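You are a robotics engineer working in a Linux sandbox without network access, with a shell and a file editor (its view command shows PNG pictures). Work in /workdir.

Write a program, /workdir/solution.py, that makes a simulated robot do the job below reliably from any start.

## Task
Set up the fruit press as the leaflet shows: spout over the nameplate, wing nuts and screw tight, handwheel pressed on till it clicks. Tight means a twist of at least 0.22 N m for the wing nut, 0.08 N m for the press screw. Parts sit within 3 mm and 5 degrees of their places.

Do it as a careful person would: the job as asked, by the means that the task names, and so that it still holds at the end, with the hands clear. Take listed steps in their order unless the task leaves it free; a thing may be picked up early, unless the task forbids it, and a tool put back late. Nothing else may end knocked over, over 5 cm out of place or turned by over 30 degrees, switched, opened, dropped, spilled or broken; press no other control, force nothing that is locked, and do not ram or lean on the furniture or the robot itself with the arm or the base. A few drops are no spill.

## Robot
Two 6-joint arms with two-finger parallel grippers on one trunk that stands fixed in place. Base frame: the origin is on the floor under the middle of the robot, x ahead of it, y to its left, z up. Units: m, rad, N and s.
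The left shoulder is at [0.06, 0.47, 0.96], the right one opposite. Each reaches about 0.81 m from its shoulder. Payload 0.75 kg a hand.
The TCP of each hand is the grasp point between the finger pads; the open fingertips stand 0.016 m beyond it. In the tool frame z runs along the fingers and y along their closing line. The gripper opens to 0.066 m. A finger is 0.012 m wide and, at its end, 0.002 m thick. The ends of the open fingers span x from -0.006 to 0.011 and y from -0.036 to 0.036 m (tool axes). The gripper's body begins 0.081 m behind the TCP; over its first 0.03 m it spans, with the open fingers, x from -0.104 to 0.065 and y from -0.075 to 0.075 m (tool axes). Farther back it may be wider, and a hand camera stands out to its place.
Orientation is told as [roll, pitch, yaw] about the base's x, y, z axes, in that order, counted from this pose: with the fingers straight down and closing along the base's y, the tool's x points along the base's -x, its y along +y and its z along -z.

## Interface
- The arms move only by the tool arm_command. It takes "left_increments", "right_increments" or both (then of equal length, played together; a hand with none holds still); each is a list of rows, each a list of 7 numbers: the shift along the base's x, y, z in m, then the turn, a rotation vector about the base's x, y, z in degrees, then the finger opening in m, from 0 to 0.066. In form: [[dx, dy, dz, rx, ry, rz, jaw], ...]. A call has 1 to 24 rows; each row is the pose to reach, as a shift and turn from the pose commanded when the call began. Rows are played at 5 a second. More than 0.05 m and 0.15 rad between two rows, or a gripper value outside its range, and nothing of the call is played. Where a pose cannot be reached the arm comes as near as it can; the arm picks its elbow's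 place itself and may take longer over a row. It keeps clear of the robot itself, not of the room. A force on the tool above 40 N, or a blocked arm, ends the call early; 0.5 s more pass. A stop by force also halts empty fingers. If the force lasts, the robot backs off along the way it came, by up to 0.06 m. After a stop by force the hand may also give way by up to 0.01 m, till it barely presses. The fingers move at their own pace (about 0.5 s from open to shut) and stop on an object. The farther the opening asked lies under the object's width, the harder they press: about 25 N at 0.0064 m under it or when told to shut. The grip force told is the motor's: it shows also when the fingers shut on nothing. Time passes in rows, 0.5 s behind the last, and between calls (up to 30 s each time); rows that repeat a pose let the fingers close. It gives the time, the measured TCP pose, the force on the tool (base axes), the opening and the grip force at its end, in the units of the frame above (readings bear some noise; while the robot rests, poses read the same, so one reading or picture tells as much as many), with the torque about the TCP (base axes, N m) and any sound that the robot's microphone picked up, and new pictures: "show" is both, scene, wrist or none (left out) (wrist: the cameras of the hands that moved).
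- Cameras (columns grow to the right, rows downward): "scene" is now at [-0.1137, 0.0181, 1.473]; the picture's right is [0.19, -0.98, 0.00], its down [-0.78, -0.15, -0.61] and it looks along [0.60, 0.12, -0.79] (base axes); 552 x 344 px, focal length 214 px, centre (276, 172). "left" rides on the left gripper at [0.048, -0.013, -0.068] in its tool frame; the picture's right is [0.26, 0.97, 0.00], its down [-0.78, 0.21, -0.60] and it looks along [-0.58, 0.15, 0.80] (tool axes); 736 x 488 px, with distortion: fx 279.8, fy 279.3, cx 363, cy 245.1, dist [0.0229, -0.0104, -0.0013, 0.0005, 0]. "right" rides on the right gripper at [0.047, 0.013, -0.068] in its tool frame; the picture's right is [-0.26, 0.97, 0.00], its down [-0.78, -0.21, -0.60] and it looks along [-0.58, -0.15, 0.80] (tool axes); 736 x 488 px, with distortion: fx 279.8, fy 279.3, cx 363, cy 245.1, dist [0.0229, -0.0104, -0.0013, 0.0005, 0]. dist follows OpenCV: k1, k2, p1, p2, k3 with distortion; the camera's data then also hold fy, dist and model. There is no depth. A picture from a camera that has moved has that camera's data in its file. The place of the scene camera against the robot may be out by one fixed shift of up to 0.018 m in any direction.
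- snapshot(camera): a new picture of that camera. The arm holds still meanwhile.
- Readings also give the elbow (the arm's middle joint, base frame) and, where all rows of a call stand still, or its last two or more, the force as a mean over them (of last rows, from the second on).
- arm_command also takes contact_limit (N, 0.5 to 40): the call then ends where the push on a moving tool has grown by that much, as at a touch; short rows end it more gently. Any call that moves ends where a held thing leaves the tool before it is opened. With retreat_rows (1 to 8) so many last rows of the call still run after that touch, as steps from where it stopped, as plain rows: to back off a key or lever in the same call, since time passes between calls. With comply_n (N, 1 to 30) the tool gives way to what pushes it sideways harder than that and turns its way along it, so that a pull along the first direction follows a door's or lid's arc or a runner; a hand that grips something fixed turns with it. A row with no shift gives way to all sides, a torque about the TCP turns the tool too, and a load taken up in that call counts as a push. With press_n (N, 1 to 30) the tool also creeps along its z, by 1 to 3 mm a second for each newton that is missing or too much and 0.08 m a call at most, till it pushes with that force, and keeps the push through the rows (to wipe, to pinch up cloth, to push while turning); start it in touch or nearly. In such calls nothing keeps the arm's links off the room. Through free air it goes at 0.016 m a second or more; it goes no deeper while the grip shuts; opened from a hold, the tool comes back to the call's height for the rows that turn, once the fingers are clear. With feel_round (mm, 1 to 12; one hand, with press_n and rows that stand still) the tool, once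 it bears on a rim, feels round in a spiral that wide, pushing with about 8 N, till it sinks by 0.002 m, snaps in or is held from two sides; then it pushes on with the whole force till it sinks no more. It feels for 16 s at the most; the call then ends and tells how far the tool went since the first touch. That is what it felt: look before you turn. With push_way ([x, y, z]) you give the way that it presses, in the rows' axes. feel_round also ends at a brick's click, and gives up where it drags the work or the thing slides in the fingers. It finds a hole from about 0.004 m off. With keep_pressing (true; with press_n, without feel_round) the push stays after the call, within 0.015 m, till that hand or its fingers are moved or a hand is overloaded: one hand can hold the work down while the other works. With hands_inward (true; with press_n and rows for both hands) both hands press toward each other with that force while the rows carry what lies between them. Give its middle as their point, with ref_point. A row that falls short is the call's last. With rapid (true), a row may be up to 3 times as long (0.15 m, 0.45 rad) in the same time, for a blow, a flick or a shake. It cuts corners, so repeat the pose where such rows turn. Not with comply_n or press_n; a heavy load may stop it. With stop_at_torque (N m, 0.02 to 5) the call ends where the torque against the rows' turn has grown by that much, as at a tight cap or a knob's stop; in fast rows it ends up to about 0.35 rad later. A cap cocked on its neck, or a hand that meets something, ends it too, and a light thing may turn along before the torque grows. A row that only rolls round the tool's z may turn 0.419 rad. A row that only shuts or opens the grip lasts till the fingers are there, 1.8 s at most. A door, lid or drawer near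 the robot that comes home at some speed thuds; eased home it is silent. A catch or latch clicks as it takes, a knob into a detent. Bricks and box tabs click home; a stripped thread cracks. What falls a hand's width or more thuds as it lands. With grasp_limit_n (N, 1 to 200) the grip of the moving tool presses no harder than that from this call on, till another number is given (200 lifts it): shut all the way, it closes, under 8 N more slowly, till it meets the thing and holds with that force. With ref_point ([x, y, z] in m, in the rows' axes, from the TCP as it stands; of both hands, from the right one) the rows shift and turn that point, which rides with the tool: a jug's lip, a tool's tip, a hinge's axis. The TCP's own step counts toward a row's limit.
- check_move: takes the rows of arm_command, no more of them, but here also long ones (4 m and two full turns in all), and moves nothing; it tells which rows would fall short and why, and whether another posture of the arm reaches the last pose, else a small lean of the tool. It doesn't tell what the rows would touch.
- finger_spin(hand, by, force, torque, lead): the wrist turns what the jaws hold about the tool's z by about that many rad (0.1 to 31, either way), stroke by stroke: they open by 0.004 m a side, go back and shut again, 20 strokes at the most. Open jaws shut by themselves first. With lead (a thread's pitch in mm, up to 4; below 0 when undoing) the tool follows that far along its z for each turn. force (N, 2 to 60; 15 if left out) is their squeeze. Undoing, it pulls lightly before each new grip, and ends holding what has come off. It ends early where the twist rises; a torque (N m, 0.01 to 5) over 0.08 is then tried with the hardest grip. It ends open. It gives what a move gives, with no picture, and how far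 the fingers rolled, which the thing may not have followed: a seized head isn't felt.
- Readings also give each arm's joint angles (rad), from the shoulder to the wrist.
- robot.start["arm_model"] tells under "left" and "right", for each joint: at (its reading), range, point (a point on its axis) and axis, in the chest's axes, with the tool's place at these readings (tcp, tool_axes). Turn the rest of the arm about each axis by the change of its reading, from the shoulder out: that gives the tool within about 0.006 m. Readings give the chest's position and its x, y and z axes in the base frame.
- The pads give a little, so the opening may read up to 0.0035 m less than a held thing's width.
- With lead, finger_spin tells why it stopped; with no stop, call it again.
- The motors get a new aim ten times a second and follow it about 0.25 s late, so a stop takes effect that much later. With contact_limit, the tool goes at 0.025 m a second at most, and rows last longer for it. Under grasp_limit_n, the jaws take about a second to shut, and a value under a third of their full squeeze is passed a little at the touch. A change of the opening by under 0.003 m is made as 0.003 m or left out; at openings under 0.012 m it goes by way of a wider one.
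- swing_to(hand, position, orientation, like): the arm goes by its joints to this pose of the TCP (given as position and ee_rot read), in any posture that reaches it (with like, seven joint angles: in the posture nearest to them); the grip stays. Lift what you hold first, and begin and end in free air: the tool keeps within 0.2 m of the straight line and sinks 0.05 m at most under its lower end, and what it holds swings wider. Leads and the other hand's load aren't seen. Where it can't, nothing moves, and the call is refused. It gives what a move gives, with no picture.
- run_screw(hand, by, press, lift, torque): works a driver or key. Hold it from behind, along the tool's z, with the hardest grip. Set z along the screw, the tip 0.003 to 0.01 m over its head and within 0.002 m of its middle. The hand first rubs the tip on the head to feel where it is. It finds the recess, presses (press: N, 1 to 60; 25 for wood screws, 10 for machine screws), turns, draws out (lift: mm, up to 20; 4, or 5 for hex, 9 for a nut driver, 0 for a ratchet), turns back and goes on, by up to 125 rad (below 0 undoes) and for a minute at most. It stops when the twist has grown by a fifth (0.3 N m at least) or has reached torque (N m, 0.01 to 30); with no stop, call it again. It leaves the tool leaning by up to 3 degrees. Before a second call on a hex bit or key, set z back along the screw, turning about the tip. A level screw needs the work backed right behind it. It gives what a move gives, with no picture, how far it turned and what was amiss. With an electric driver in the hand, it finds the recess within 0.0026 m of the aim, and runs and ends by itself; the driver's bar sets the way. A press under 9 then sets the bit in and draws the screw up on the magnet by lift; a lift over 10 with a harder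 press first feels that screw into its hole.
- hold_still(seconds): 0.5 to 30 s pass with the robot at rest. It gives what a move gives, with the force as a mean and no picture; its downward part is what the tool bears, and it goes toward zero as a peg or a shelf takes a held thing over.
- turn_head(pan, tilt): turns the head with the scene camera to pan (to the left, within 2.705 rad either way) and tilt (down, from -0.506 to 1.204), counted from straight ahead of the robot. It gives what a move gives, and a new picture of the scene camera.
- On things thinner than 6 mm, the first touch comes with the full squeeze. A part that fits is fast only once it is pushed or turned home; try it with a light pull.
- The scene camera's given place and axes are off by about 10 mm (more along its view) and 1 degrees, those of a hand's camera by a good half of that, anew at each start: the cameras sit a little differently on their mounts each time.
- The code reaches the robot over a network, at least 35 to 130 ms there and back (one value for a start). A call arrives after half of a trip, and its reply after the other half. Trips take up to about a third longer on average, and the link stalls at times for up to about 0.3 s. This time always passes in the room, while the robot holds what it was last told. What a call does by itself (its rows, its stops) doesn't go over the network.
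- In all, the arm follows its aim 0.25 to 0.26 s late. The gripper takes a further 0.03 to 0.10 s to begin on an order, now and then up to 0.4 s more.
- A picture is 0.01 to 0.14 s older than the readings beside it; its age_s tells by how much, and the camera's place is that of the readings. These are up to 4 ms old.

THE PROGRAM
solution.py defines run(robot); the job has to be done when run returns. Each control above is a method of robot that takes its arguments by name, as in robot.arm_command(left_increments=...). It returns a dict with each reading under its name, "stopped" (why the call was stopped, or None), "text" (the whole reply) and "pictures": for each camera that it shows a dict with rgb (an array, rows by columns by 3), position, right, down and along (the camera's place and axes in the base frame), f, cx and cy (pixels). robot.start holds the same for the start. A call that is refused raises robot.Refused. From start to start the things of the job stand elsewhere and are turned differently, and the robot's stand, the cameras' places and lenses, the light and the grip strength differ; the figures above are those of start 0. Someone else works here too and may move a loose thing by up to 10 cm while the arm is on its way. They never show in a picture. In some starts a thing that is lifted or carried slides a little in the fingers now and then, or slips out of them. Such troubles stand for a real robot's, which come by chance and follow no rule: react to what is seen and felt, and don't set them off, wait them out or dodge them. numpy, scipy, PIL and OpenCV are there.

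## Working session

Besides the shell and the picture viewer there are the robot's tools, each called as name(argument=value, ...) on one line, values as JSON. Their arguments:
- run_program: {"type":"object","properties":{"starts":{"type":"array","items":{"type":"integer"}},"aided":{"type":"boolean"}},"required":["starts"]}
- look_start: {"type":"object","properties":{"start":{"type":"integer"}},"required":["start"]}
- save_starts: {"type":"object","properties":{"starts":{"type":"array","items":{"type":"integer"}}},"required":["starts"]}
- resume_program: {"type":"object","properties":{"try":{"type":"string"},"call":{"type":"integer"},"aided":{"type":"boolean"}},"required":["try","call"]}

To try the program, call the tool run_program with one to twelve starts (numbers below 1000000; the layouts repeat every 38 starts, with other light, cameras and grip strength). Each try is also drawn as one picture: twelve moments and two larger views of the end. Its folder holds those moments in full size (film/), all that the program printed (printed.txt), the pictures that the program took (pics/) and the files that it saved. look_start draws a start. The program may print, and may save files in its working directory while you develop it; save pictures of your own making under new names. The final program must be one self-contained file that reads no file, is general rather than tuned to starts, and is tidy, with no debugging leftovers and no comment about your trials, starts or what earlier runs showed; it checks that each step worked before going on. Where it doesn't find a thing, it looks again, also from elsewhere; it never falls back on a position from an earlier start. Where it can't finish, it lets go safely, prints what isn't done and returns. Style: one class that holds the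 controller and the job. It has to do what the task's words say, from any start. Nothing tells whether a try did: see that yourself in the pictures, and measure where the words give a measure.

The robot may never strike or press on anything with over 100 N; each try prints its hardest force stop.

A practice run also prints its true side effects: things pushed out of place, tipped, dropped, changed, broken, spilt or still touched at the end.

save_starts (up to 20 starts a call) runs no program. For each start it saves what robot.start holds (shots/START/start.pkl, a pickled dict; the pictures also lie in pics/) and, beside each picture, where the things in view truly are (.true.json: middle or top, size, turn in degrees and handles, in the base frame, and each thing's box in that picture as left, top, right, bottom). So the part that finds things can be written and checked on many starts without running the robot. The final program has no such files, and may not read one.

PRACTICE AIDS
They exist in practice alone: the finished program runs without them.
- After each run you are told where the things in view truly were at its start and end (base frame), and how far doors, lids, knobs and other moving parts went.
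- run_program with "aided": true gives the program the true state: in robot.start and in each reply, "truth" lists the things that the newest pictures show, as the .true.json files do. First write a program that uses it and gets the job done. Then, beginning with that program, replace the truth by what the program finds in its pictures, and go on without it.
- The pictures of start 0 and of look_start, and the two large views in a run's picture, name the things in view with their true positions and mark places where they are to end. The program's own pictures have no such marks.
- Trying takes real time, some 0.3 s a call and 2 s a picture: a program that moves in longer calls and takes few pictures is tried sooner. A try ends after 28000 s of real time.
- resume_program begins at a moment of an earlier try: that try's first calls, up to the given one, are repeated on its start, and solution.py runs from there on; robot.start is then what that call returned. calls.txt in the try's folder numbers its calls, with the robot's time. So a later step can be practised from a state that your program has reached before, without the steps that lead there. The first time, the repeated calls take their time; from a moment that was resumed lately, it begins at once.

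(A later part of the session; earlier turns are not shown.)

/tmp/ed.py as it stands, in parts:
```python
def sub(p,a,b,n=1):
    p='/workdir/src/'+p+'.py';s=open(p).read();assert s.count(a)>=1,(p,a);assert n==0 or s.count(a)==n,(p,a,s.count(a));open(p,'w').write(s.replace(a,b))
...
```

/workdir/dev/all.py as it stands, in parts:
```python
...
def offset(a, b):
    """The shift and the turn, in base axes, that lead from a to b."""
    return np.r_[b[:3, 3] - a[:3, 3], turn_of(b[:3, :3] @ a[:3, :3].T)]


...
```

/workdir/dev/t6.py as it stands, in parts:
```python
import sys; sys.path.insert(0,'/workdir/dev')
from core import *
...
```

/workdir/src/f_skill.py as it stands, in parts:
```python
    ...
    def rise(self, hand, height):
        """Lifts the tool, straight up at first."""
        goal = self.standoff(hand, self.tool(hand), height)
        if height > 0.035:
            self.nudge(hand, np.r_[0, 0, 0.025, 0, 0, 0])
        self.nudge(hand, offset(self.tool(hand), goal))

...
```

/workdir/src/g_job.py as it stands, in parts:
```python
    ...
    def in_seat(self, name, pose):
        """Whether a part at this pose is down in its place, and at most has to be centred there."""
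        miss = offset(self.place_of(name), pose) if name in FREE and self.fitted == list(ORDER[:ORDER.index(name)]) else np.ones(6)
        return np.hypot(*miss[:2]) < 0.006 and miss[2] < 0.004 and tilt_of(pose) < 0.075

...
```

```bash
cd /workdir; cat src/e_find.py src/b_grip.py
```

```text
    # ------------------------------------------------------------ finding things

    def tinted(self, hand, view, name):
        """Spots over the table where the picture has the tint of a part, the likeliest first."""
        spec, back = PARTS[name], inverse(self.tool(hand) @ self.seat(hand))
        spots = np.dstack([*SEARCH_GRID, np.full(SEARCH_GRID[0].shape, TABLE + 0.6 * min(spec.height, 0.05))])
        seen = apply(back, spots)
        pixels, shown = project(view, seen), in_sight(view, seen) & (np.linalg.norm(seen, axis=2) < 0.55)
        colours = sample(cv2.GaussianBlur(view.rgb, (0, 0), 1.2), pixels)
        table = colours[::5, ::5][shown[::5, ::5] & self.unhidden(hand, view, None, seen[::5, ::5], 0.005)]
        table = table[table.mean(1) > 0.5 * view.rgb.mean()]
        if len(table) < 20:
            return []
        view.table = commonest(table)
        r, g, b = np.moveaxis(colours / view.table, 2, 0)
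        total = r + g + b + 0.1
        tints = np.dstack([np.log(total / 3), (r - g) / total, (g - b) / total])
        like = shown * np.exp(-0.5 * (((tints - spec.tint) / (0.4, 0.025 + 0.15 * spec.tint[1], 0.03)) ** 2).sum(2))
        if name == "screw":
            busy = cv2.GaussianBlur(np.linalg.norm(view.grain, axis=2), (0, 0), 5)
            like *= 2 * sample(busy - np.linalg.norm(cv2.GaussianBlur(view.grain, (0, 0), 5), axis=2), pixels)
        else:
            like *= 1 - np.exp(-0.5 * ((tints / (0.25, 0.012, 0.012)) ** 2).sum(2))
        like = cv2.GaussianBlur(like, (0, 0), max(0.45 * np.sqrt(spec.area), 0.5 * spec.radius) / SEARCH_STEP)
        peaks = (like == cv2.dilate(like, np.ones((7, 7)))) & (like > 0.04)
        spots = spots[peaks][np.argsort(-like[peaks])]
        return spots[self.unhidden(hand, view, name, apply(back, spots), 0.004 * (name != "base") - 0.001)]

    def guesses(self, hand, view, name, spots):
        """Poses on the table, near these spots, in which a part matches the picture; the best first."""
        spec, camera, found = PARTS[name], self.tool(hand) @ self.seat(hand), []
        fingers, blurred = self.screens(hand, name)[:1], Record(**vars(view))
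        blurred.grain = cv2.GaussianBlur(suited(view, name).grain, (0, 0), 0.6 + 10 * spec.radius)
        for spot in spots:
            slide = int((0.012 + 0.35 * spec.radius) * view.focal[0] / np.linalg.norm(spot - camera[:3, 3]))
            tried = [best_shift(blurred, spec.shape, inverse(camera) @ at(*spot[:2], TABLE, yaw) @ spec.rest, slide, fingers)
                     for yaw in np.arange(0, max(spec.period, 0.01), min(0.012 / spec.radius, 0.3))]
            for pose, match in sorted(tried, key=lambda option: -option[1])[:2]:
                flat = camera @ pose @ inverse(spec.rest)
                ray = flat[:3, 3] - camera[:3, 3]
                found.append((match, at(*camera[:3, 3] + ray * (TABLE - camera[2, 3]) / ray[2], yaw_of(flat)) @ spec.rest))
        return [pose for match, pose in sorted(found, key=lambda option: -option[0])]

    def lay_flat(self, name, pose, doubt):
        """Takes a part to lie on the table, about in this pose."""
        rest = PARTS[name].rest
        pose = pose @ inverse(rest)
        doubts = [doubt, doubt, 0.0004, 0.003, 0.003, min(15 * doubt, 0.25 if PARTS[name].period else 0.075)]
        self.note(name, at(*pose[:2, 3], TABLE, yaw_of(pose)) @ rest, doubts, rest)

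    def glint(self, hand, view, pose):
        """How far the screw at this pose in the camera shows light and shade, with plain table all round it."""
        angle = np.arange(40) * PI / 20
        around = apply(pose @ inverse(LYING), np.c_[0.052 * np.cos(angle), 0.034 * np.sin(angle), 0 * angle])
        shown, pixels = self.unhidden(hand, view, "screw", around, 0.004), project(view, around)[None]
        colour = np.log((sample(cv2.GaussianBlur(view.rgb, (0, 0), 2), pixels)[0] + 1) / view.table)
        calm = sample(cv2.GaussianBlur(view.slope, (0, 0), 2), pixels)[0] < 1.5 + 2 * np.percentile(view.slope, 25)
        plain = shown & calm & (np.abs(colour.mean(1)) < 0.4) & (np.ptp(colour, axis=1) < 0.12)
        body = np.mgrid[0:0.001, -0.004:0.0041:0.002, 0:0.064:0.002].reshape(3, -1).T
        dark, light = np.percentile(sample(view.tones, project(view, apply(pose, body))[None])[0, :, 0], [5, 95])
        return min(1, plain.sum() / max(0.7 * shown.sum(), 6)) * min(1, (light - dark) / (0.55 * view.table.mean()))

    def best_find(self, hand, view, name, poses, aslant=False):
        """The best fit of a part near these poses on the table, or propped up aslant near them."""
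        spec, best, before = PARTS[name], Record(quality=0.0), (dict(self.where), self.spread.copy())
        for pose in poses:
            if aslant:
                self.note(name, raised(pose, 0.008), 2 * STRAY)
            else:
                self.lay_flat(name, pose, 0.005)
            fit = self.match(hand, view, name, aslant)
            fit.aslant, fit.quality = aslant, (fit.score + fit.likeness) * min(1, fit.share / (0.45 if name == "base" else 0.8))
            fit.quality *= self.glint(hand, view, fit.pose) if name == "screw" else 0.93 if aslant else 1.0
            best = max(best, fit, key=lambda option: option.quality)
        self.where, self.spread = before
        return best

    def mistaken(self, hand, view, name, spot):
        """Whether a known part shows where this one seems to be; one that does not show there counts as lost."""
        for other, pose in list(self.where.items()):
            if other != name and np.linalg.norm(pose[:3, 3] - spot) < 0.018:
                if PARTS[other].rough <= PARTS[name].rough and self.match(hand, view, other).score > 0.6:
                    return True
                if other != "base":
                    self.lose(other, spot)
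        return False

    def search(self, hand, view, name, centre=UP, radius=np.inf):
        """Looks for a part that lies anywhere on the table, or within a radius.  A doubtful find is kept as a hint,
        and counts once a close look from elsewhere bears it out."""
        spec, camera = PARTS[name], self.tool(hand) @ self.seat(hand)
        spots = [spot for spot in self.tinted(hand, view, name) if np.hypot(*(spot - centre)[:2]) < radius]
        poses = self.guesses(hand, view, name, spots[:3 if spec.radius > 0.06 else 6])
        best = self.best_find(hand, view, name, poses[:5])
        if name in self.lost and 0.4 < best.quality / spec.sure < 0.9:
            near = [pose for pose in poses if np.hypot(*(pose[:3, 3] - self.lost[name])[:2]) < 0.15]
            best = max(best, self.best_find(hand, view, name, near[:3], True), key=lambda option: option.quality)
        self.log('search', hand, name, round(best.quality, 2), (camera @ best.pose)[:3, 3].round(3) if best.quality else '', best.quality and best.aslant)
        if best.quality < 0.35 * spec.sure:
            return False
        find = Record(name=name, quality=best.quality, spot=(camera @ best.pose)[:3, 3], eye=camera[:3, 3])
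        borne_out = np.linalg.norm(best.pose[:3, 3]) < 0.35 and any(
            hint.name == name and hint.quality > 0.85 * spec.sure and np.linalg.norm(hint.spot - find.spot) < 0.008
            and np.linalg.norm(hint.eye - find.eye) > 0.04 for hint in self.hints)
        if best.quality < spec.sure * (0.85 if borne_out else 1.0):
            self.hints.append(find)
            return False
        if self.mistaken(hand, view, name, find.spot):
            return False
        if best.aslant:
            self.note(name, camera @ best.pose, 2 * STRAY)
        else:
            self.lay_flat(name, camera @ best.pose, 0.1)
        expected = self.expect(hand, name)
        self.learn(expected, fit_edges(suited(view, name), spec.shape, best.pose, expected.pose, np.linalg.inv(expected.spread),
                                       self.screens(hand, name), [2 * spec.rough]))
        self.lost.pop(name, None)
        return True

    def missing(self):
        carried = [load.name for load in self.held.values() if load]
        return [name for name in PARTS if name not in self.where and name not in carried]

    def scan(self, hand):
        """Takes a picture, checks the known parts in it and looks for the others."""
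        view = self.picture(hand)
        for name in [name for name in PARTS if name in self.where]:
            fit = self.sight(hand, view, name, 0.68)
            if name == "base" and fit.good and not self.fitted:
                self.votes += self.nameplate_vote(hand, view, fit)
        for name in self.missing():
            self.search(hand, view, name)
        return view

    def look_at(self, hand, spot, reach, turn, lean, spin=0.0):
        """Goes where the camera shows a spot from about this side; tells whether it could."""
        for more in (0.0, 0.2, 0.4, 0.6):
            pose = self.viewpoint(hand, spot, reach, self.bearing(hand, spot) + turn, lean + more, spin)
            if leeway(self.angles_for(hand, pose)) > 0 and self.headroom(pose, OPEN) > 0.03:
                points = self.obstacles()
                if min(self.clearance(pose, OPEN, points), forearm_clearance(hand, backward(hand, pose), points)) > 0.025:
                    self.stand_by(hand)
                    self.jaw[hand] = OPEN
                    self.travel(hand, pose)
                    return True
        return False

    def look_for(self, name, spot, reach):
        """Looks at a spot from several sides, till the part is found."""
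        spot = np.array([*spot[:2], TABLE + 0.01])
        for turn, lean in ((0.0, 0.15), (0.8, 0.35), (-0.8, 0.35)):
            if name not in self.where and self.look_at(self.nearest(spot), spot, reach, turn, lean):
                self.scan(self.nearest(spot))

    def overview(self, whole):
        """Passes over the table with both hands; unless the whole is asked for, only while something is missing,
        and each time from somewhat other places."""
        for hand, side in zip(HANDS, (1, -1)):
            for x, y, lean in OVERVIEW:
                if whole or self.missing():
                    dx, dy, turn = self.chance.uniform(-1, 1, 3) * (0.025, 0.05, 0.5) * (not whole)
                    self.stand_by(hand)
                    self.jaw[hand] = OPEN
                    self.travel(hand, pointing((x + dx, side * y + dy, 1.05), -0.26 * side, lean, turn))
                    self.scan(hand)

    def follow_hints(self):
        """Takes a closer look at the doubtful finds of the parts that are still missing; new ones come first."""
        def promise(hint):
            return hint.quality - 0.3 * sum(np.linalg.norm(hint.spot - spot) < 0.03 for spot in self.followed)

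        for name in self.missing():
            seen = []
            for hint in sorted((hint for hint in self.hints if hint.name == name), key=promise, reverse=True):
                among = hint.spot[0] < min([0.3] + [pose[0, 3] for pose in self.where.values()]) + 0.44
                if among and len(seen) < 3 and all(np.linalg.norm(hint.spot - spot) > 0.05 for spot in seen):
                    seen.append(hint.spot)
                    self.look_for(name, hint.spot, 0.24 + PARTS[name].radius)
            self.followed += seen
        self.hints = []

    def lose(self, name, spot):
        self.where.pop(name, None)
        self.lost[name] = np.array(spot)

    def find_missing(self):
        """Finds what has been moved or dropped: first near where it was, then anywhere."""
        for name, spot in list(self.lost.items()):
            self.look_for(name, spot, 0.3)
        self.follow_hints()
        self.overview(False)
        self.follow_hints()
        need(not self.missing(), "not found: " + ", ".join(self.missing()))

    def survey(self):
        """Finds all parts, and with them calibrates both arms."""
        if not self.where:
            for hand in HANDS:
                self.swing(hand, PARKED[hand])
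            self.overview(True)
        self.find_missing()
        rims = np.vstack([apply(pose, PARTS[name].footprint)[:, :2] for name, pose in self.where.items()])
        low, high = rims.min(0) - 0.03, rims.max(0) + 0.03
        front = self.front_edge(low[0] + 0.03) if low[0] > PLATFORM[0] + 0.01 else 0.0
        self.table = np.array([max(front, PLATFORM[0] + 0.01), low[1]]), np.minimum(high, (low[0] + 0.43, 1))

    def front_edge(self, inside):
        """Where the table ends toward the robot, going by its colour from a line that is still on it."""
        hand = HANDS[1]
        self.stand_by(hand)
        self.travel(hand, pointing((0.26, -0.15, 1.05), 0.26))
        view = self.picture(hand)
        x, y = np.mgrid[inside + 0.06:inside - 0.12:-0.003, -0.4:0.1:0.005]
        seen = apply(inverse(self.tool(hand) @ self.seat(hand)), np.dstack([x, y, np.full(x.shape, TABLE)]))
        shown = self.unhidden(hand, view, None, seen, 0.005)
        colours = np.log(sample(cv2.GaussianBlur(view.rgb, (0, 0), 1.2), project(view, seen)) + 1)
        colours -= np.median(colours[shown & (x > inside)], 0)
        plain = shown & (np.abs(colours.mean(2)) < 0.5) & (np.ptp(colours, axis=2) < 0.12)
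        ended = (x[:, 0] < inside) & (plain.sum(1) <= 0.5 * shown.sum(1))
        return x[ended.argmax(), 0] + 0.003 if ended.any() else inside - 0.03

    def nameplate_vote(self, hand, view, fit):
        """Above zero if the base's side in view bears out that the nameplate is toward the base's -y, else below."""
        side = np.sign(inverse(fit.pose)[1, 3])
        x, z = np.meshgrid(np.arange(-0.11, 0.111, 0.001), np.arange(0.008, 0.021, 0.001))
        face = np.dstack([x, np.full(x.shape, side * 0.0794), z])
        pixels, shown = project(view, apply(fit.pose, face)), self.unhidden(hand, view, "base", apply(fit.pose, face[6]), 0.002)
        middle, ends = shown & (np.abs(x[0]) < 0.035), shown & (np.abs(x[0]) > 0.055)
        tall = np.linalg.norm(pixels[0, 110] - pixels[-1, 110])
        squareness = side * unit(inverse(fit.pose)[:3, 3] - face[6, 110])[1]
        if squareness < 0.15 or middle.sum() < 50 or ends.sum() < 20 or tall < 2:
            return 0.0
        tone = sample(view.tones, pixels)[..., 0].mean(0)
        plainness = np.clip((tone[middle].mean() / np.median(tone[ends]) - 0.89) / 0.08, -1, 1)
        return side * plainness * min(1, squareness / 0.3)

    def face_base(self):
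        """Studies the base with both cameras, and turns its frame so that the nameplate is toward its -y."""
        for hand in HANDS:
            base, good = self.where["base"], 0
            middle = apply(base, [0, 0, 0.06])
            across = wrap(yaw_of(base) + PI / 2 - self.bearing(hand, middle), PI)
            face = apply(base, [0, 0.079 * np.sign(np.sin(yaw_of(base) - self.bearing(hand, middle) - across)), 0.02])
            for view in ((face, 0.3, across, 0.3), (middle, 0.25, 0, 0.15), (face, 0.26, across / 2, 0.45),
                         (middle, 0.27, -0.9 * np.sign(across), 0.5), (face, 0.24, across, 0.6), (middle, 0.26, 0, 0.3, 1.5)):
                if (good < 3 or abs(self.votes) < 2) and self.look_at(hand, *view):
                    picture = self.picture(hand)
                    fit = self.sight(hand, picture, "base", 0.68)
                    good += fit.good
                    self.votes += self.nameplate_vote(hand, picture, fit) if fit.good else 0.0
                    self.log('votes', self.votes)
            need(good >= 2, "the base is not seen well")
        need(abs(self.votes) > 0.9, "the nameplate is not found")
        if self.votes < 0:
            self.restate("base", rot_z(PI))
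            self.votes = -self.votes

def finger_edges(jaw):
    """The three outline edges of each finger that the hand's camera sees."""
    items = solid(np.eye(4, 3) + 999)
    for side in (-1, 1):
        near, far = (8.8, side * (jaw / 2 + 0.1), 17.35), (-1.15, side * (jaw / 2 - 0.3), 16.55)
        items += line(near, far, 10) + line(near, (18.5, side * (jaw / 2 + 20.2), -30), 30)
        items += line(far, (-17.3, side * (jaw / 2 + 4), -30), 30)
    return model(items)


@functools.lru_cache(None)
def gripper(jaw, whole=True):
    """The fingers at an opening in mm; the whole gripper adds the camera, the body and the wrist."""
    items = []
    for side in (-1, 1):
        wedge = [(9, 0, 17.4), (9, 1, 17.4), (-1.5, -0.3, 16.8), (-1.5, 1, 16.8),
                 (22, 6.5, -60), (24.6, 33, -60), (-27.6, 6.5, -60), (-27.6, 33, -60)]
        knuckle = [(x, y, z) for y in (14, 43) for x, z in ((-12, -32), (17, -32), (24, -42), (24, -62), (-24, -62))]
        for corners in (wedge, knuckle):
            items += solid([(x, side * (jaw / 2 + y), z) for x, y, z in corners])
    if whole:
        items += box((-30, 30), (-jaw / 2 - 42, jaw / 2 + 42), (-81, -60)) + box((30, 66), (-32, 32), (-100, -60))
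        items += box((-104, 65), (-75, 75), (-150, -81)) + box((-35, 35), (-40, 40), (-235, -150))
    return model(items)
```

```bash
cd /workdir; cat src/f_skill.py src/b_parts.py
```

```text
    # ------------------------------------------------------------ taking and setting down

    def alike(self, name, pose, period=None):
        """The poses in which a part looks the same; with a period of 0, all that come of turning it about its axis."""
        period = PARTS[name].period if period is None else period
        return [pose @ rot_z(turn) for turn in np.arange(0, 2 * PI - 0.01, period or PI / 12)]

    def press_before(self, name, base):
        """The press on a base at this pose, as it stands when a part's turn has come."""
        return apply(base, np.vstack([PARTS["base"].shape.cloud] + [BUILT[other] for other in ORDER[:ORDER.index(name)]]))

    def strain(self, hand, pose, rise):
        """How awkward a tool pose is, together with the rise from it; infinite beyond reach."""
        low = self.angles_for(hand, pose)
        joints = leeway(low)
        if joints >= 0:
            joints = min(joints, leeway(self.angles_for(hand, raised(pose, rise))))
        if joints < 0:
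            return np.inf
        mishaps = sum((np.abs(offset(pose, other)) < (0.03, 0.03, 0.08, 0.3, 0.3, 0.3)).all() for other in self.mishaps[hand])
        return 1.5 * mishaps + PI - tilt_of(pose) + 0.1 * abs(low[5]) + 0.1 * abs(low[3]) + 6 * max(0.2 - joints, 0)

    def holds(self, name, poses, rise, points, among, taking=False):
        """For each hand and grasp, the best of these poses of the part, with what it costs."""
        found = {}
        for hand, index in among:
            way, best = PARTS[name].grasps[index], Record(cost=np.inf)
            grip, jaw = (way.pose, way.opening) if taking else (way.hold, way.release)
            if self.headroom(poses[0] @ grip, jaw, False) < -0.0015:
                continue
            for strain, k in sorted((self.strain(hand, pose @ grip, rise), k) for k, pose in enumerate(poses)):
                if strain >= best.cost:
                    break
                room = min(self.clearance(raised(poses[k] @ grip, height), jaw, points) for height in (0, 0.015, 0.035))
                room = min(room, forearm_clearance(hand, backward(hand, poses[k] @ grip), points) - 0.005)
                cost = strain + max(0.007 - room, 0) / 0.005 + way.drawback
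                if room > 0.001 and cost < best.cost and self.headroom(poses[k] @ grip, jaw) > -0.0015:
                    best = found[hand, index] = Record(cost=cost, pose=poses[k])
        return found

    def carry_between(self, name, sources, targets):
        """The cheapest carry with a hand and grasp that suit both ends."""
        carries = [Record(hand=hand, way=PARTS[name].grasps[index], source=sources[hand, index].pose, goal=target.pose,
                          cost=sources[hand, index].cost + target.cost)
                   for (hand, index), target in targets.items() if (hand, index) in sources]
        return min(carries, key=lambda carry: carry.cost, default=Record(cost=np.inf))

    def free_poses(self, name, keep_off):
        """Ways to lay a part on the table, within where things stood at first, and the room it has at each."""
        spec, (low, high) = PARTS[name], self.table
        taken = np.ones(tuple(((high - low) / CELL + 2).astype(int))[::-1], np.uint8)
        for other, pose in [item for item in self.where.items() if item[0] != name] + [("base", pose) for pose in keep_off]:
            cv2.fillConvexPoly(taken, ((apply(pose, PARTS[other].footprint)[:, :2] - low) / CELL).round().astype(np.int32), 0)
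        rooms = cv2.distanceTransform(taken, cv2.DIST_L2, 5).T * CELL
        inner = (spec.footprint + spec.footprint.mean(0)) / 2
        spots, found = np.mgrid[low[0]:high[0]:0.015, low[1]:high[1]:0.015].reshape(2, -1).T, []
        for yaw in np.arange(0, max(spec.period, 0.1) - 0.01, PI / 8):
            rims = spots[:, None] + apply(rot_z(yaw) @ spec.rest, np.vstack([spec.footprint, inner]))[:, :2]
            inside = ((rims > low) & (rims < high)).all((1, 2)) & ((spots > low + 0.05) & (spots < high - (0, 0.05))).all(1)
            room = rooms[tuple(((rims[inside] - low) / CELL).round().astype(int).T)].min(0)
            found.append(np.c_[spots[inside], np.full(len(room), yaw), room][room > 0.015])
        return np.vstack(found)

    def stopovers(self, name, legs, keep_off):
        """Poses in which a part may wait between two carries, given what their hands and grasps cost; the likeliest first."""
        free = self.free_poses(name, keep_off)
        worry = 25 * np.maximum(0.05 - free[:, 3], 0) + 15 * np.maximum(PLATFORM[0] + 0.09 - free[:, 0], 0)
        spans = {hand: np.linalg.norm(free[:, :2] - SHOULDER[hand][:2], axis=1) for hand in HANDS}
        for costs in legs:
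            worry += np.min([cost + 10 * np.maximum(np.abs(spans[hand] - 0.43) - 0.11, 0) for (hand, _), cost in costs.items()], 0)
        worry += np.random.default_rng(0).uniform(0, 0.2, len(free))
        if name in NUTS and "beam" in self.fitted:
            for x, yaw in itertools.product((-0.055, 0.055), np.arange(8) * PI / 8):
                yield self.where["beam"] @ at(x, 0, 0.0158, yaw)
        for _ in range(min(200, len(free))):
            x, y, yaw, _ = free[worry.argmin()]
            worry += 0.7 * (np.hypot(free[:, 0] - x, free[:, 1] - y) < 0.06) * (1 + 9 * (free[:, 2] == yaw))
            yield at(x, y, TABLE, yaw) @ PARTS[name].rest

    def plan_carry(self, name, goals, keep_off=()):
        """The next carry that takes a part toward one of the goals: straight there, or by way of a stopover.
        Without goals it goes to a spot that is clear of the base at the poses to keep off."""
        def cheapest(found):
            return {key: found[key].cost for hand in HANDS
                    for key in sorted((key for key in found if key[0] == hand), key=lambda key: found[key].cost)[:5]}

        spec, points = PARTS[name], self.obstacles(name)
        every = list(itertools.product(HANDS, range(len(spec.grasps))))
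        firm = [key for key in every if spec.grasps[key[1]].drawback < 1]
        sources = self.holds(name, self.alike(name, self.where[name]), 0.03, points, every, True)
        targets = self.holds(name, goals, spec.entry - spec.proud + 0.012, points, firm) if goals else {}
        best = self.carry_between(name, sources, targets)
        best.last = True
        if best.cost < 2.5 or not sources or (goals and not targets):
            return best
        first = cheapest(sources)
        second = cheapest(targets) or {key: 0.0 for key in firm if spec.grasps[key[1]].lean < 0.01}
        around = np.vstack([points] + [self.press_before(name, pose) for pose in keep_off[-1:]])
        for count, pose in enumerate(self.stopovers(name, (first, second), keep_off)):
            if count > 40 and best.cost < count / 16:
                break
            alike = self.alike(name, pose)
            carry = self.carry_between(name, sources, self.holds(name, alike, 0.03, points, first))
            if carry.cost + 1 < best.cost:
                onward = self.holds(name, alike, 0.03, around, second, True)
                carry.cost += 1 + (pose[2, 3] > TABLE + 0.025) + self.carry_between(name, onward, targets or onward).cost
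                carry.last = False
                best = min(best, carry, key=lambda option: option.cost)
        return best

    def inspect(self, hand, name, least=0.55):
        return self.sight(hand, self.picture(hand), name, least)

    def standoff(self, hand, pose, rise):
        """A pose this much higher than the given one, drawn back toward the shoulder if need be."""
        back = unit((SHOULDER[hand] - pose[:3, 3]) * [1, 1, 0])
        options = [at(*(back * k * 0.01 + UP * rise)) @ pose for k in range(8)]
        return next((option for option in options if leeway(self.angles_for(hand, option)) > 0), options[-1])

    def descend(self, hand, goal, stride=0.015):
        """Lowers the tool to the goal, or till it bears on something; gives how much higher it stopped."""
        for _ in range(20):
            miss = offset(self.tool(hand), goal)
            if -miss[2] < 0.0008:
                break
            down = np.clip(-0.8 * miss[2], 0.0015, stride)
            self.nudge(hand, np.r_[miss[:2], -down, miss[3:]], FINE * [1, 1, 0.3, 1, 1, 1])
            held_up = offset(self.tool(hand), goal)[2] - miss[2] < 0.7 * down
            if self.force(hand)[2] > (6 if held_up else 12):
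                break
        return -offset(self.tool(hand), goal)[2]

    def rise(self, hand, height):
        """Lifts the tool, straight up at first."""
        goal = self.standoff(hand, self.tool(hand), height)
        if height > 0.035:
            self.nudge(hand, np.r_[0, 0, 0.025, 0, 0, 0])
        self.nudge(hand, offset(self.tool(hand), goal))

    def check_hold(self, hand, view):
        """Fits the held part, to see how it sits in the fingers; if need be, allows for it having slid."""
        load, best = self.held[hand], Record(score=-1.0)
        for pose, doubt in [(load.pose, HOLD_DOUBT), (load.pose, 2.5 * HOLD_DOUBT)] + [(pose, 2.5 * HOLD_DOUBT) for pose in load.skewed]:
            if best.score < 0.72:
                slides = np.array([between(pose, step(0.01 * six) @ pose) / 0.01 for six in np.diag(doubt)])
                fit = fit_part(view, load.name, inverse(self.seat(hand)) @ pose, slides.T @ slides, self.screens(hand, load.name))
                best = fit if fit.score > best.score + 0.07 else best
        if best.score > 0.5:
            load.pose = self.seat(hand) @ best.pose
        return best

    def check_neighbours(self, hand, view, name):
        """Finds anew the loose things near a part that do not show where they were."""
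        for other in [other for other in self.where if other not in self.fitted + ["base", name]]:
            spot = self.where[other][:3, 3]
            if np.linalg.norm(spot - self.where[name][:3, 3]) < 0.25:
                fit = self.match(hand, view, other)
                if fit.share > 0.7 and fit.score < 0.4:
                    self.search(hand, view, other, spot, 0.14)

    def take(self, carry, name):
        """Picks a part up, or finds that it is gone."""
        hand, way, spec = carry.hand, carry.way, PARTS[name]
        grip = inverse(self.where[name]) @ carry.source @ way.pose
        self.stand_by(hand)
        self.jaw[hand] = OPEN
        self.travel(hand, self.standoff(hand, self.where[name] @ grip, 0.06))
        view = self.picture(hand)
        if not self.sight(hand, view, name, 0.45).good:
            if not self.search(hand, view, name, self.where[name][:3, 3], 0.14):
                self.lose(name, self.where[name][:3, 3])
            return False
        self.check_neighbours(hand, view, name)
        if self.clearance(self.where[name] @ grip, way.opening, self.obstacles(name)) < -0.002:
            return False
        self.jaw[hand] = way.opening
        top = apply(self.where[name], spec.shape.corners)[:, 2].max()
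        above = top + 0.008 - apply(self.where[name] @ grip, [0.004, 0, 0.017])[2]
        self.nudge(hand, offset(self.tool(hand), raised(self.where[name] @ grip, above + 0.008)))
        fit = self.inspect(hand, name, 0.45)
        if fit.count > 40 and fit.score < 0.25:
            self.lose(name, self.where[name][:3, 3])
            return False
        goal = self.where[name] @ grip
        self.settle(hand, raised(goal, above), FAIR, 3)
        need(self.descend(hand, goal) < 0.004, f"the fingers do not get round the {name}")
        self.settle(hand, goal, FAIR, 2)
        self.set_jaw(hand, 0.0)
        miss = (inverse(self.tool(hand)) @ goal)[:3, 3] * [1, 0, 1]
        poses = [at(*miss) @ inverse(pose) for pose in (way.hold, way.pose)]
        self.held[hand] = Record(name=name, pose=poses[0], skewed=poses[1:] * way.skewed, release=way.release, source=carry.source)
        height = max(0.035, self.on_press(name) * (spec.entry + 0.01))
        del self.where[name]
        need(self.width(hand) > EMPTY, f"the {name} is not between the fingers")
        if not (carry.last and self.in_seat(name, carry.source) and abs(offset(carry.source, carry.goal)[5]) < 0.2):
            self.rise(hand, height)
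        under = PLATFORM[0] + 0.01 - apply(self.tool(hand) @ self.held[hand].pose, spec.shape.corners)[:, 0].min()
        if under > 0:
            self.nudge(hand, np.r_[under, 0, 0, 0, 0, 0])
        return True

    def let_go(self, hand):
        load, self.held[hand] = self.held[hand], None
        self.note(load.name, self.tool(hand) @ load.pose, [0.002, 0.002, 0.002, 0.03, 0.03, 0.06])
        self.set_jaw(hand, load.release)

    def set_down(self, hand, pose):
        """Lays the held part down, feeling for the touch."""
        load = self.held[hand]
        self.check_hold(hand, self.picture(hand))
        self.travel(hand, self.standoff(hand, pose @ inverse(load.pose), 0.04))
        self.check_hold(hand, self.picture(hand))
        self.descend(hand, raised(pose @ inverse(load.pose), 0.012))
        self.descend(hand, raised(pose @ inverse(load.pose), -0.012), 0.004)
        self.let_go(hand)
        if pose[2, 3] < TABLE + 0.025:
            self.lay_flat(load.name, self.where[load.name], 0.004)
        self.rise(hand, 0.06)
        self.inspect(hand, load.name)

    def fetch(self, name, goals, keep_off=()):
        """Gets a part into the hand that can bring it to one of the goals, and gives that carry.  Without goals it
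        lays the part aside."""
        for _ in range(6):
            self.find_missing()
            carry = self.plan_carry(name, goals, keep_off)
            need(carry.cost < np.inf, f"there is no way to carry the {name}")
            if self.take(carry, name):
                if not carry.last:
                    self.set_down(carry.hand, carry.goal)
                if carry.last or not goals:
                    return carry
        need(False, f"the {name} could not be fetched")

def base_shape():
    items = box((-128.7, 128.7), (-78.4, 78.4), (0, 28.4))
    for side in (-1, 1):
        items += flank(3.6, -126, 3.6, 126, 30, at(0, side * 0.0758, 0.026) @ rot_y(PI / 2))
        items += flank(3.6, -76, 3.6, 76, 20, at(side * 0.1261, 0, 0.026) @ rot_x(PI / 2))
        post = at(side * 0.1)
        items += lathe([(16.8, 29.6), (16.8, 34.4), (8.7, 39.6)], 0, post)
        items += ring(16.8, 29.6, 24, post) + ring(16.8, 34.4, 24, post)
        items += lathe([(8.7, 39.6), (8.7, 149.7)], 26, post) + ring(8.7, 149.7, 20, post)
        items += lathe([(3.85, 149.7), (3.85, 184)], 12, post) + ring(3.85, 149.7, 10, post) + ring(3.85, 184, 12, post)
        for y in (-0.0531, 0.0531):
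            pin = at(side * 0.0531, y)
            items += lathe([(3.8, 29.6), (3.8, 37.4), (1.5, 41)], 2, pin) + ring(3.8, 29.6, 10, pin)
    return model(items)


def pan_shape():
    items = tube(65.6, 70, 0, 24, 0.197) + lathe([(66, 0), (66, 3.5)], 0) + flank(69.9, 0, 69.9, 22, 4)
    items += bulge([(70, 22), (70, 24)], 80, 0.2) + bulge([(-65.4, 22), (-65.4, 24)], 80, 0.2) + ring(69.9, 1.4, 30, gap=0.25)
    items += box((-12.7, 12.7), (-99.8, -60), (0, 3.5)) + line((-12.7, -99.8, 3.5), (12.7, -99.8, 3.5), 8)
    for s in (-1, 1):
        items += box((s * 12.7, s * 15.8), (-99.8, -68), (0, 17.6)) + line((s * 12.8, -64.1, 24), (s * 13.7, -68.6, 24), 3)
        items += outline([(s * x, y, 17.6) for x, y in ((12.7, -70), (12.7, -99.8), (15.8, -99.8), (15.8, -70))],
                         (10, 1, 10, 0))
        for y in (-0.0397, 0.0397):
            items += lathe([(3, 3.5), (3, 9.5), (1.15, 12)], 2, at(s * 0.0397, y)) + ring(1.15, 12, 4, at(s * 0.0397, y))
    return model(items)


def basket_shape():
    return model(tube(44, 50.8, 0, 69.2) + flank(50.7, 5, 50.7, 69.2, 10)
                 + ring(43.9, 0, 30) + ring(43.9, 69.2, 71) + ring(50.7, 69.2, 71))


def bag_shape():
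    belly = [(37, 2), (39.1, 10), (39.7, 20), (38.7, 31), (33.3, 38.6)]
    return model(lathe(belly, 0) + bulge(belly, 72) + lathe([(6.8, 38.6), (6.8, 51)], 2)
                 + lathe([(6.8, 51), (11.9, 59)], 0) + ring(11.9, 59, 29))


def plate_shape():
    return model(lathe([(41.9, 0), (41.9, 11.7)], 3) + ring(41.9, 11.7, 70) + lathe([(20.5, 11.7), (20.5, 35.5)], 6)
                 + ring(20.5, 35.5, 40) + lathe([(5, 35.5), (5, 39.5), (3, 45.8)], 2) + ring(3, 45.8, 8))


def block_shape():
    return model(lathe([(24.7, 0), (24.7, 23.6)], 8) + ring(24.7, 23.6, 50)
                 + lathe([(14, 23.6), (14, 26.1)], 0) + ring(14, 26.1, 40))


def beam_shape():
    corners = [(-118.1, -15.9), (118.1, -15.9), (118.1, 15.9), (-118.1, 15.9)]
    items = box((-118.1, 118.1), (-15.9, 15.9), (0, 15.8))
    items += outline([(*c, 15.8) for c in corners], (44, 10)) + outline([(*c, 0) for c in corners], (16, 4))
    items += lathe([(14.25, 15.8), (14.25, 23.6)], 2) + ring(14.25, 23.6, 30) + ring(6.4, 23.6, 20)
    return model(items + ring(4.6, 15.8, 16, at(0.1)) + ring(4.6, 15.8, 16, at(-0.1)))


def nut_shape():
    items = lathe([(9.35, 0), (9.35, 10.6)], 4) + ring(9.35, 10.6, 24) + ring(4.2, 10.6, 16) + ring(9.35, 0, 16)
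    wing = [(10.4, 1.5), (20.2, 13.3), (18.9, 17.9), (15.5, 19.7), (6.7, 10.6)]
    for s in (-1, 1):
        items += solid([(s * x, y, z) for x, z in wing for y in (-1.9, 1.9)])
        for y in (-1.9, 1.9):
            items += outline([(s * x, y, z) for x, z in wing], (5, 2, 2, 4, 0))
        for x, z in wing[1:3]:
            items += line((s * x, -1.9, z), (s * x, 1.9, z), 2)
    return model(items)


def screw_shape():
    hexagon = [(14.4 * np.sin(a), 14.4 * np.cos(a)) for a in np.arange(6) * PI / 3]
    items = lathe([(4.75, 0), (4.75, 18)], 8) + ring(4.4, 0, 10) + lathe([(5.65, 18), (5.65, 38.8)], 8)
    items += lathe([(4.8, 52.7), (4.8, 62), (3.65, 64.6)], 0) + flank(4.8, 52.7, 4.8, 62, 6) + ring(3.65, 64.6, 10)
    items += solid([(*c, z) for c in hexagon for z in (38.8, 52.7)])
    for z in (38.8, 52.7):
        items += outline([(*c, z) for c in hexagon], (6,))
    return model(items + [item for c in hexagon for item in line((*c, 38.8), (*c, 52.7), 6)])


def wheel_shape():
    return model(tube(20.7, 27.9, 0, 14.8) + ring(27.9, 14.8, 50) + ring(20.7, 14.8, 40) + flank(27.9, 0, 27.9, 14.8, 5)
                 + lathe([(11.8, 0), (11.8, 18.4)], 2) + ring(11.8, 18.4, 24))


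def holder_shape():
    corners = [(-24.9, -24.9), (24.9, -24.9), (24.9, 24.9), (-24.9, 24.9)]
    items = box((-25, 25), (-25, 25), (0, 50)) + outline([(*c, 50) for c in corners], (14,)) + ring(7.4, 50, 20)
    return model(items + [item for c in corners for item in line((*c, 0), (*c, 50), 10)])


def grasp(height, past, openings, side=0.0, turn=0.0, skew=0.0, drawback=0.0, rest=EYE):
    """A way to hold a part, at all leans of the tool.  The spot held lies at this height and so far to the side, and
    the tips go past it; there is an opening to take and one to let go.  With a skew the part turns into line as the
    fingers shut.  A drawback keeps the grasp for want of a better one."""
    spot = apply(rest @ rot_z(turn), np.array([0, side, height]) * MM)
    return [Record(opening=openings[0] * MM, release=openings[1] * MM, drawback=drawback, lean=abs(lean), skewed=bool(skew),
                   **{key: inverse(rest) @ pointing(spot, turn + angle, lean) @ at(-0.001, 0, (past - 17) * MM)
                      for key, angle in (("pose", skew), ("hold", 0.0))})
            for lean in np.radians(np.arange(-48, 67, 6))]


def part(shape, tint, sure, period=0.0, seat=0.0, entry=0.0, grasps=(), proud=0.0, rough=1, rest=EYE):
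    """The tint is brightness, redness and yellowness beside the table; a fit of the sure quality leaves no doubt.
    A part looks the same after a turn by its period (0: after any).  Its seat is its height on the press, its entry
    the way down to that, and it may stay so proud when let go.  Its rest is how it lies on a table at the origin."""
    flat = apply(rest, shape.corners)[:, :2]
    flat = flat[ConvexHull(flat).vertices]
    rim = np.vstack([np.linspace(a, b, int(np.linalg.norm(b - a) / 0.015) + 1, False)
                     for a, b in zip(flat, np.roll(flat, -1, 0))])
    return Record(shape=shape, tint=np.array(tint), sure=sure, period=period, seat=seat * MM, entry=entry * MM,
                  grasps=grasps, proud=proud * MM, rough=rough, rest=rest, area=ConvexHull(flat).volume,
                  radius=np.linalg.norm(flat, axis=1).max(), height=apply(rest, shape.corners)[:, 2].max(),
                  footprint=apply(inverse(rest), np.c_[rim, np.zeros(len(rim))]))


LYING = at(z=0.0108) @ rot_y(np.radians(79)) @ at(z=-0.032)
NUT_GRASPS = grasp(6, 4.5, (36, 30)) + grasp(13, 8, (58, 52), turn=PI / 2, drawback=1.0)
NUT_GRASPS += [way for skew in (-0.45, 0.45) for way in grasp(6, 4.5, (46, 36), skew=skew, drawback=1.2)]
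SCREW_GRASPS = [way for turn in (0, PI) for skew in (0, -0.6, 0.6)
                for way in grasp(45.8, 6, (46 + 25 * abs(skew), 40), 0, turn, skew, 2 * abs(skew), LYING)]
PAN_GRASPS = [way for turn in np.radians(np.arange(-150, 151, 15)) if abs(wrap(turn - PI / 4, PI / 2)) > 0.1
              for side, way_round in ((67.4, 0), (-67.4, PI)) for way in grasp(16, 8, (20, 14), side, turn + way_round)[::2]]
BEAM_GRASPS = grasp(9, 6, (50, 42)) + grasp(9, 6, (40, 40), drawback=0.3)
BEAM_GRASPS += [way for turn in np.radians([45, 70, 90, 110, 135]) for way in grasp(19, 2.5, (42, 38), 0, turn, drawback=0.9)[8:]]
BASKET_GRASPS = grasp(58, 12, (26, 18), 47.5) + grasp(58, 12, (26, 18), -47.5)
PARTS = {
    "base": part(base_shape(), (0.08, 0.09, 0.085), 1.48, PI),
    "pan": part(pan_shape(), (0.43, 0.005, 0.016), 1.38, 2 * PI, 29.6, 13, PAN_GRASPS),
    "basket": part(basket_shape(), (-0.2, 0.05, 0.07), 1.22, 0, 33.1, 11, BASKET_GRASPS),
    "plate": part(plate_shape(), (0.2, 0.06, 0.095), 1.4, 0, 76.5, 30, grasp(25, 7, (58, 50))),
    "block": part(block_shape(), (-0.35, 0.14, 0.05), 1.6, 0, 112, 12, grasp(14, 8, (66, 60))),
    "beam": part(beam_shape(), (-0.35, 0.28, 0.045), 1.65, PI, 149.7, 37, BEAM_GRASPS),
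    "holder": part(holder_shape(), (0.25, 0.04, 0.078), 1.6, PI / 2),
    "bag": part(bag_shape(), (0.3, 0.02, 0.06), 1.52, 0, 33.1, 70, grasp(51, 6, (42, 30)), 7, rough=3),
    "wheel": part(wheel_shape(), (-0.5, 0.27, 0.04), 1.6, 0, 194.3, 14, grasp(8, 6, (66, 66)), 2.5),
    "nut1": part(nut_shape(), (-0.6, 0.1, 0.15), 1.38, PI, 165.5, 21, NUT_GRASPS, 7.7),
    "nut2": part(nut_shape(), (-0.6, 0.1, 0.15), 1.38, PI, 165.5, 21, NUT_GRASPS, 7.7),
    "screw": part(screw_shape(), (-0.1, 0.007, 0.009), 1.0, 2 * PI, 141.6, 35, SCREW_GRASPS, 9.4, rest=LYING),
}
```

```bash
cd /workdir; cat dev/ed.py; cat dev/core.py; python3 - <<'E'
import sys; sys.path.insert(0,'/workdir/dev')
from ed import *
sub('f_skill.py','''        if not (carry.last and self.in_seat(name, carry.source) and abs(offset(carry.source, carry.goal)[5]) < 0.2):
            self.rise(hand, height)
        under =''','''        if carry.last and self.in_seat(name, carry.source) and abs(offset(carry.source, carry.goal)[5]) < 0.2:
            return True
        self.rise(hand, height)
        under =''')
E
grep -n "in_seat" src/*.py; cd dev; time sh two.sh t6.py "[0]" 2>&1 | tail -20
```

```text
def sub(p,a,b,n=1):
    p='/workdir/src/'+p+'.py';s=open(p).read();assert s.count(a)>=1,(p,a);assert n==0 or s.count(a)==n,(p,a,s.count(a));open(p,'w').write(s.replace(a,b))
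def func(p,name,new):
    import re
    p='/workdir/src/'+p+'.py';s=open(p).read();m=re.search(r'^( *)def '+name+r'\(.*?(?=^\1def |^\1# ---|^def |^\S|\Z)',s,re.S|re.M) if False else None
    L=s.split('\n');i=[k for k,l in enumerate(L) if l.lstrip().startswith('def '+name+'(')];assert len(i)==1,(p,name,i);i=i[0];ind=len(L[i])-len(L[i].lstrip());j=i+1
    while j<len(L) and (not L[j].strip() or len(L[j])-len(L[j].lstrip())>ind): j+=1
    while not L[j-1].strip(): j-=1
    open(p,'w').write('\n'.join(L[:i]+new.strip('\n').split('\n')+L[j:]))
import sys,os;sys.path.insert(0,'/workdir/dev')
from harness import *
import glob
exec(compile(''.join(open(f).read() for f in sorted(glob.glob('/workdir/src/*.py'))),'/workdir/dev/all.py','exec'))
open('/workdir/dev/all.py','w').write(''.join(open(f).read() for f in sorted(glob.glob('/workdir/src/*.py'))))
def pose_of(t):
    T=at(*t['centre'][:2],TABLE,np.radians(t['yaw']))
    if t['name']=='juice pan': T=T@at(0,.015)
    if t['name']=='press screw': T=at(*t['centre'],np.radians(t['yaw']+180))@rot_y(np.radians(79))@at(z=-.032)
    return T
def truth_poses(s):
    from lays import lay
    out={}
    for t in lay(s%38):
        if t['name'] not in NAMES: continue
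        n=NAMES[t['name']];n=n if n!='nut' else 'nut2' if 'nut1' in out else 'nut1';T=at(*t['centre'][:2],TABLE,np.radians(t['yaw']))
        if n=='pan': T=T@at(0,.015)
        if n=='screw': T=at(*t['centre'],np.radians(t['yaw']+180))@rot_y(np.radians(79))@at(z=-.032)
        out[n]=T
    return out
def mm(v): return np.round(np.r_[np.asarray(v)[:3]*1e3,np.degrees(np.asarray(v)[3:])],1)
class Dev(FruitPress):
    "keeps overlays of the fits, and checkpoints"
    base_n=0;verbose=True
    def log(s,*a):
        with open('dev.txt','a') as f: print(s.robot.n+s.base_n,*a,file=f)
    def picture(s,hand):
        v=super().picture(hand);v.n=s.robot.n;v.hand=hand;return v
    def keep(s,hand,view,name,fit):
        px=visible_edges(view,PARTS[name].shape,fit.pose,s.screens(hand,name))[2]
        with open('fits.pkl','ab') as f: pickle.dump((getattr(view,'n',0),hand,name,fit.score,px),f)
    def sight(s,hand,view,name,*a,**k):
        before=offset(s.tool(hand),s.where[name]);f=super().sight(hand,view,name,*a,**k);s.keep(hand,view,name,f)
        f.count and s.log('sight',hand,name,round(f.score,2),f.count,round(f.surprise,1),f.good,mm(offset(s.tool(hand),s.where[name])-before)[:3]);return f
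    def check_hold(s,hand,view):
        b=s.held[hand].pose;f=super().check_hold(hand,view);s.keep(hand,view,s.held[hand].name,f)
        s.log('hold',s.held[hand].name,round(f.score,2),f.count,mm(between(b,s.held[hand].pose)),'w',s.width(hand));return f
    def settle(s,hand,goal,*a,**k):
        n=s.robot.n;b=mm(offset(goal,s.tool(hand)));r=super().settle(hand,goal,*a,**k);s.log('settle',r,s.robot.n-n,b,'->',mm(offset(goal,s.tool(hand))));return r
    def descend(s,hand,goal,*a,**k):
        n=s.robot.n;r=super().descend(hand,goal,*a,**k);s.log('descend',s.robot.n-n,mm(offset(goal,s.tool(hand))),s.force(hand));return r
    def call(s,name,**k):
        r=super().call(name,**k)
        if r.get('stopped') or r.get('heard') or 'out of reach' in r['text']: s.log('STOP',[l[:110] for l in r['text'].split('\n') if not l.startswith(('left_','right_','clock','chest','head','right j','left j'))])
        return r
    def plan_carry(s,name,*a,**k):
        t=time.time();c=super().plan_carry(name,*a,**k)
        if c.cost<np.inf: s.log('PLAN',name,c.hand,'last' if c.last else c.goal[:2,3].round(2),round(c.cost,2),'lean',np.degrees(c.way.lean).round(),'drawback',c.way.drawback,round(time.time()-t,1),'s')
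        return c
    def true_note(s,name):
        T=s.reading.get('truth') or [];b=[t for t in T if t['name']=='press base']
        if not b: return ''
        B=pose_of(b[0]);return [(mm(between(B,pose_of({**t,'name':t['name'].replace('press screw','')})))[[0,1,5]].tolist(),t['centre'][2],t['tilt']) for t in T if NAMES.get(t['name'])==name.rstrip('12') and t['centre'][2]>.775]
    def mark(s,tag):
        n=s.robot.n+s.base_n;s.log('MARK',tag,s.reading['clock'],s.true_note(tag[:-1]));pickle.dump({k:v for k,v in s.__dict__.items() if k!='robot'},open(f'state_{tag}.pkl','wb'))
        open(f'state_{tag}.n','w').write(str(n))
def resume(robot,run,tag,cls=Dev):
    d=glob.glob(f'/workdir/runs/{run}*')[0];s=cls.__new__(cls);s.__dict__.update(pickle.load(open(f'{d}/state_{tag}.pkl','rb')));s.robot=Logger(robot);s.base_n=int(open(f'{d}/state_{tag}.n').read());return s
def fits(run):
    d=glob.glob(f'/workdir/runs/{run}*')[0];out=[]
    with open(d+'/fits.pkl','rb') as f:
        try:
            while 1: out.append(pickle.load(f))
        except EOFError: pass
    return d,out
def show(run,ns,cols=3,scale=.75,box=None,centre=None):
    d,F=fits(run);ims=[]
    for n in ns:
        for f in glob.glob(f'{d}/im{n:04d}_*.png'):
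            fs=[x for x in F if x[0]==n];px=np.vstack([x[4] for x in fs]+[np.zeros((0,2))])
            ims.append(overlay(cv2.imread(f)[:,:,::-1],px,scale,box,f'{n} '+' '.join(f'{x[2]}{x[3]:.2f}' for x in fs),centre))
    mosaic(ims,cols=cols)

def hull_of(P):
    c=np.vstack([apply(p,PARTS[n].footprint)[:,:2] for n,p in P.items()]);return np.maximum(c.min(0)-.03,[PLATFORM[0]+.01,-9]),np.minimum(c.max(0)+.03,[c[:,0].min()+.40,9])
def replay(run,tag,cls=None,until=10**9):
    "offline: a program state at a mark, fed with the logged replies"
    os.chdir('/tmp');r=Replay(run,until);d=r.d;cls=cls or Quiet;s=cls.__new__(cls);s.__dict__.update(pickle.load(open(f'{d}/state_{tag}.pkl','rb')));s.base_n=0;s.robot=r;r.n=int(open(f'{d}/state_{tag}.n').read());return s
class Quiet(Dev):
    def log(s,*a): s.verbose and print(s.robot.n,*a)
    def keep(s,*a): pass
    def mark(s,*a): pass
src/f_skill.py:195:        if not (carry.last and self.in_seat(name, carry.source) and abs(offset(carry.source, carry.goal)[5]) < 0.2):
src/g_job.py:11:    def in_seat(self, name, pose):
src/g_job.py:120:            if not self.in_seat(name, self.tool(hand) @ self.held[hand].pose):
0 15 s tow [-160  -34    0] jut 36 beam#>1.1 llll | Traceback (most recent call last):
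  File "<stdin>", line 3, in <module>
  File "/workdir/dev/ed.py", line 2, in sub
    p='/workdir/src/'+p+'.py';s=open(p).read();assert s.count(a)>=1,(p,a);assert n==0 or s.count(a)==n,(p,a,s.count(a));open(p,'w').write(s.replace(a,b))
                                ~~~~^^^
FileNotFoundError: [Errno 2] No such file or directory: '/workdir/src/f_skill.py.py'

real	0m30.731s
user	0m30.515s
sys	0m0.221s
```

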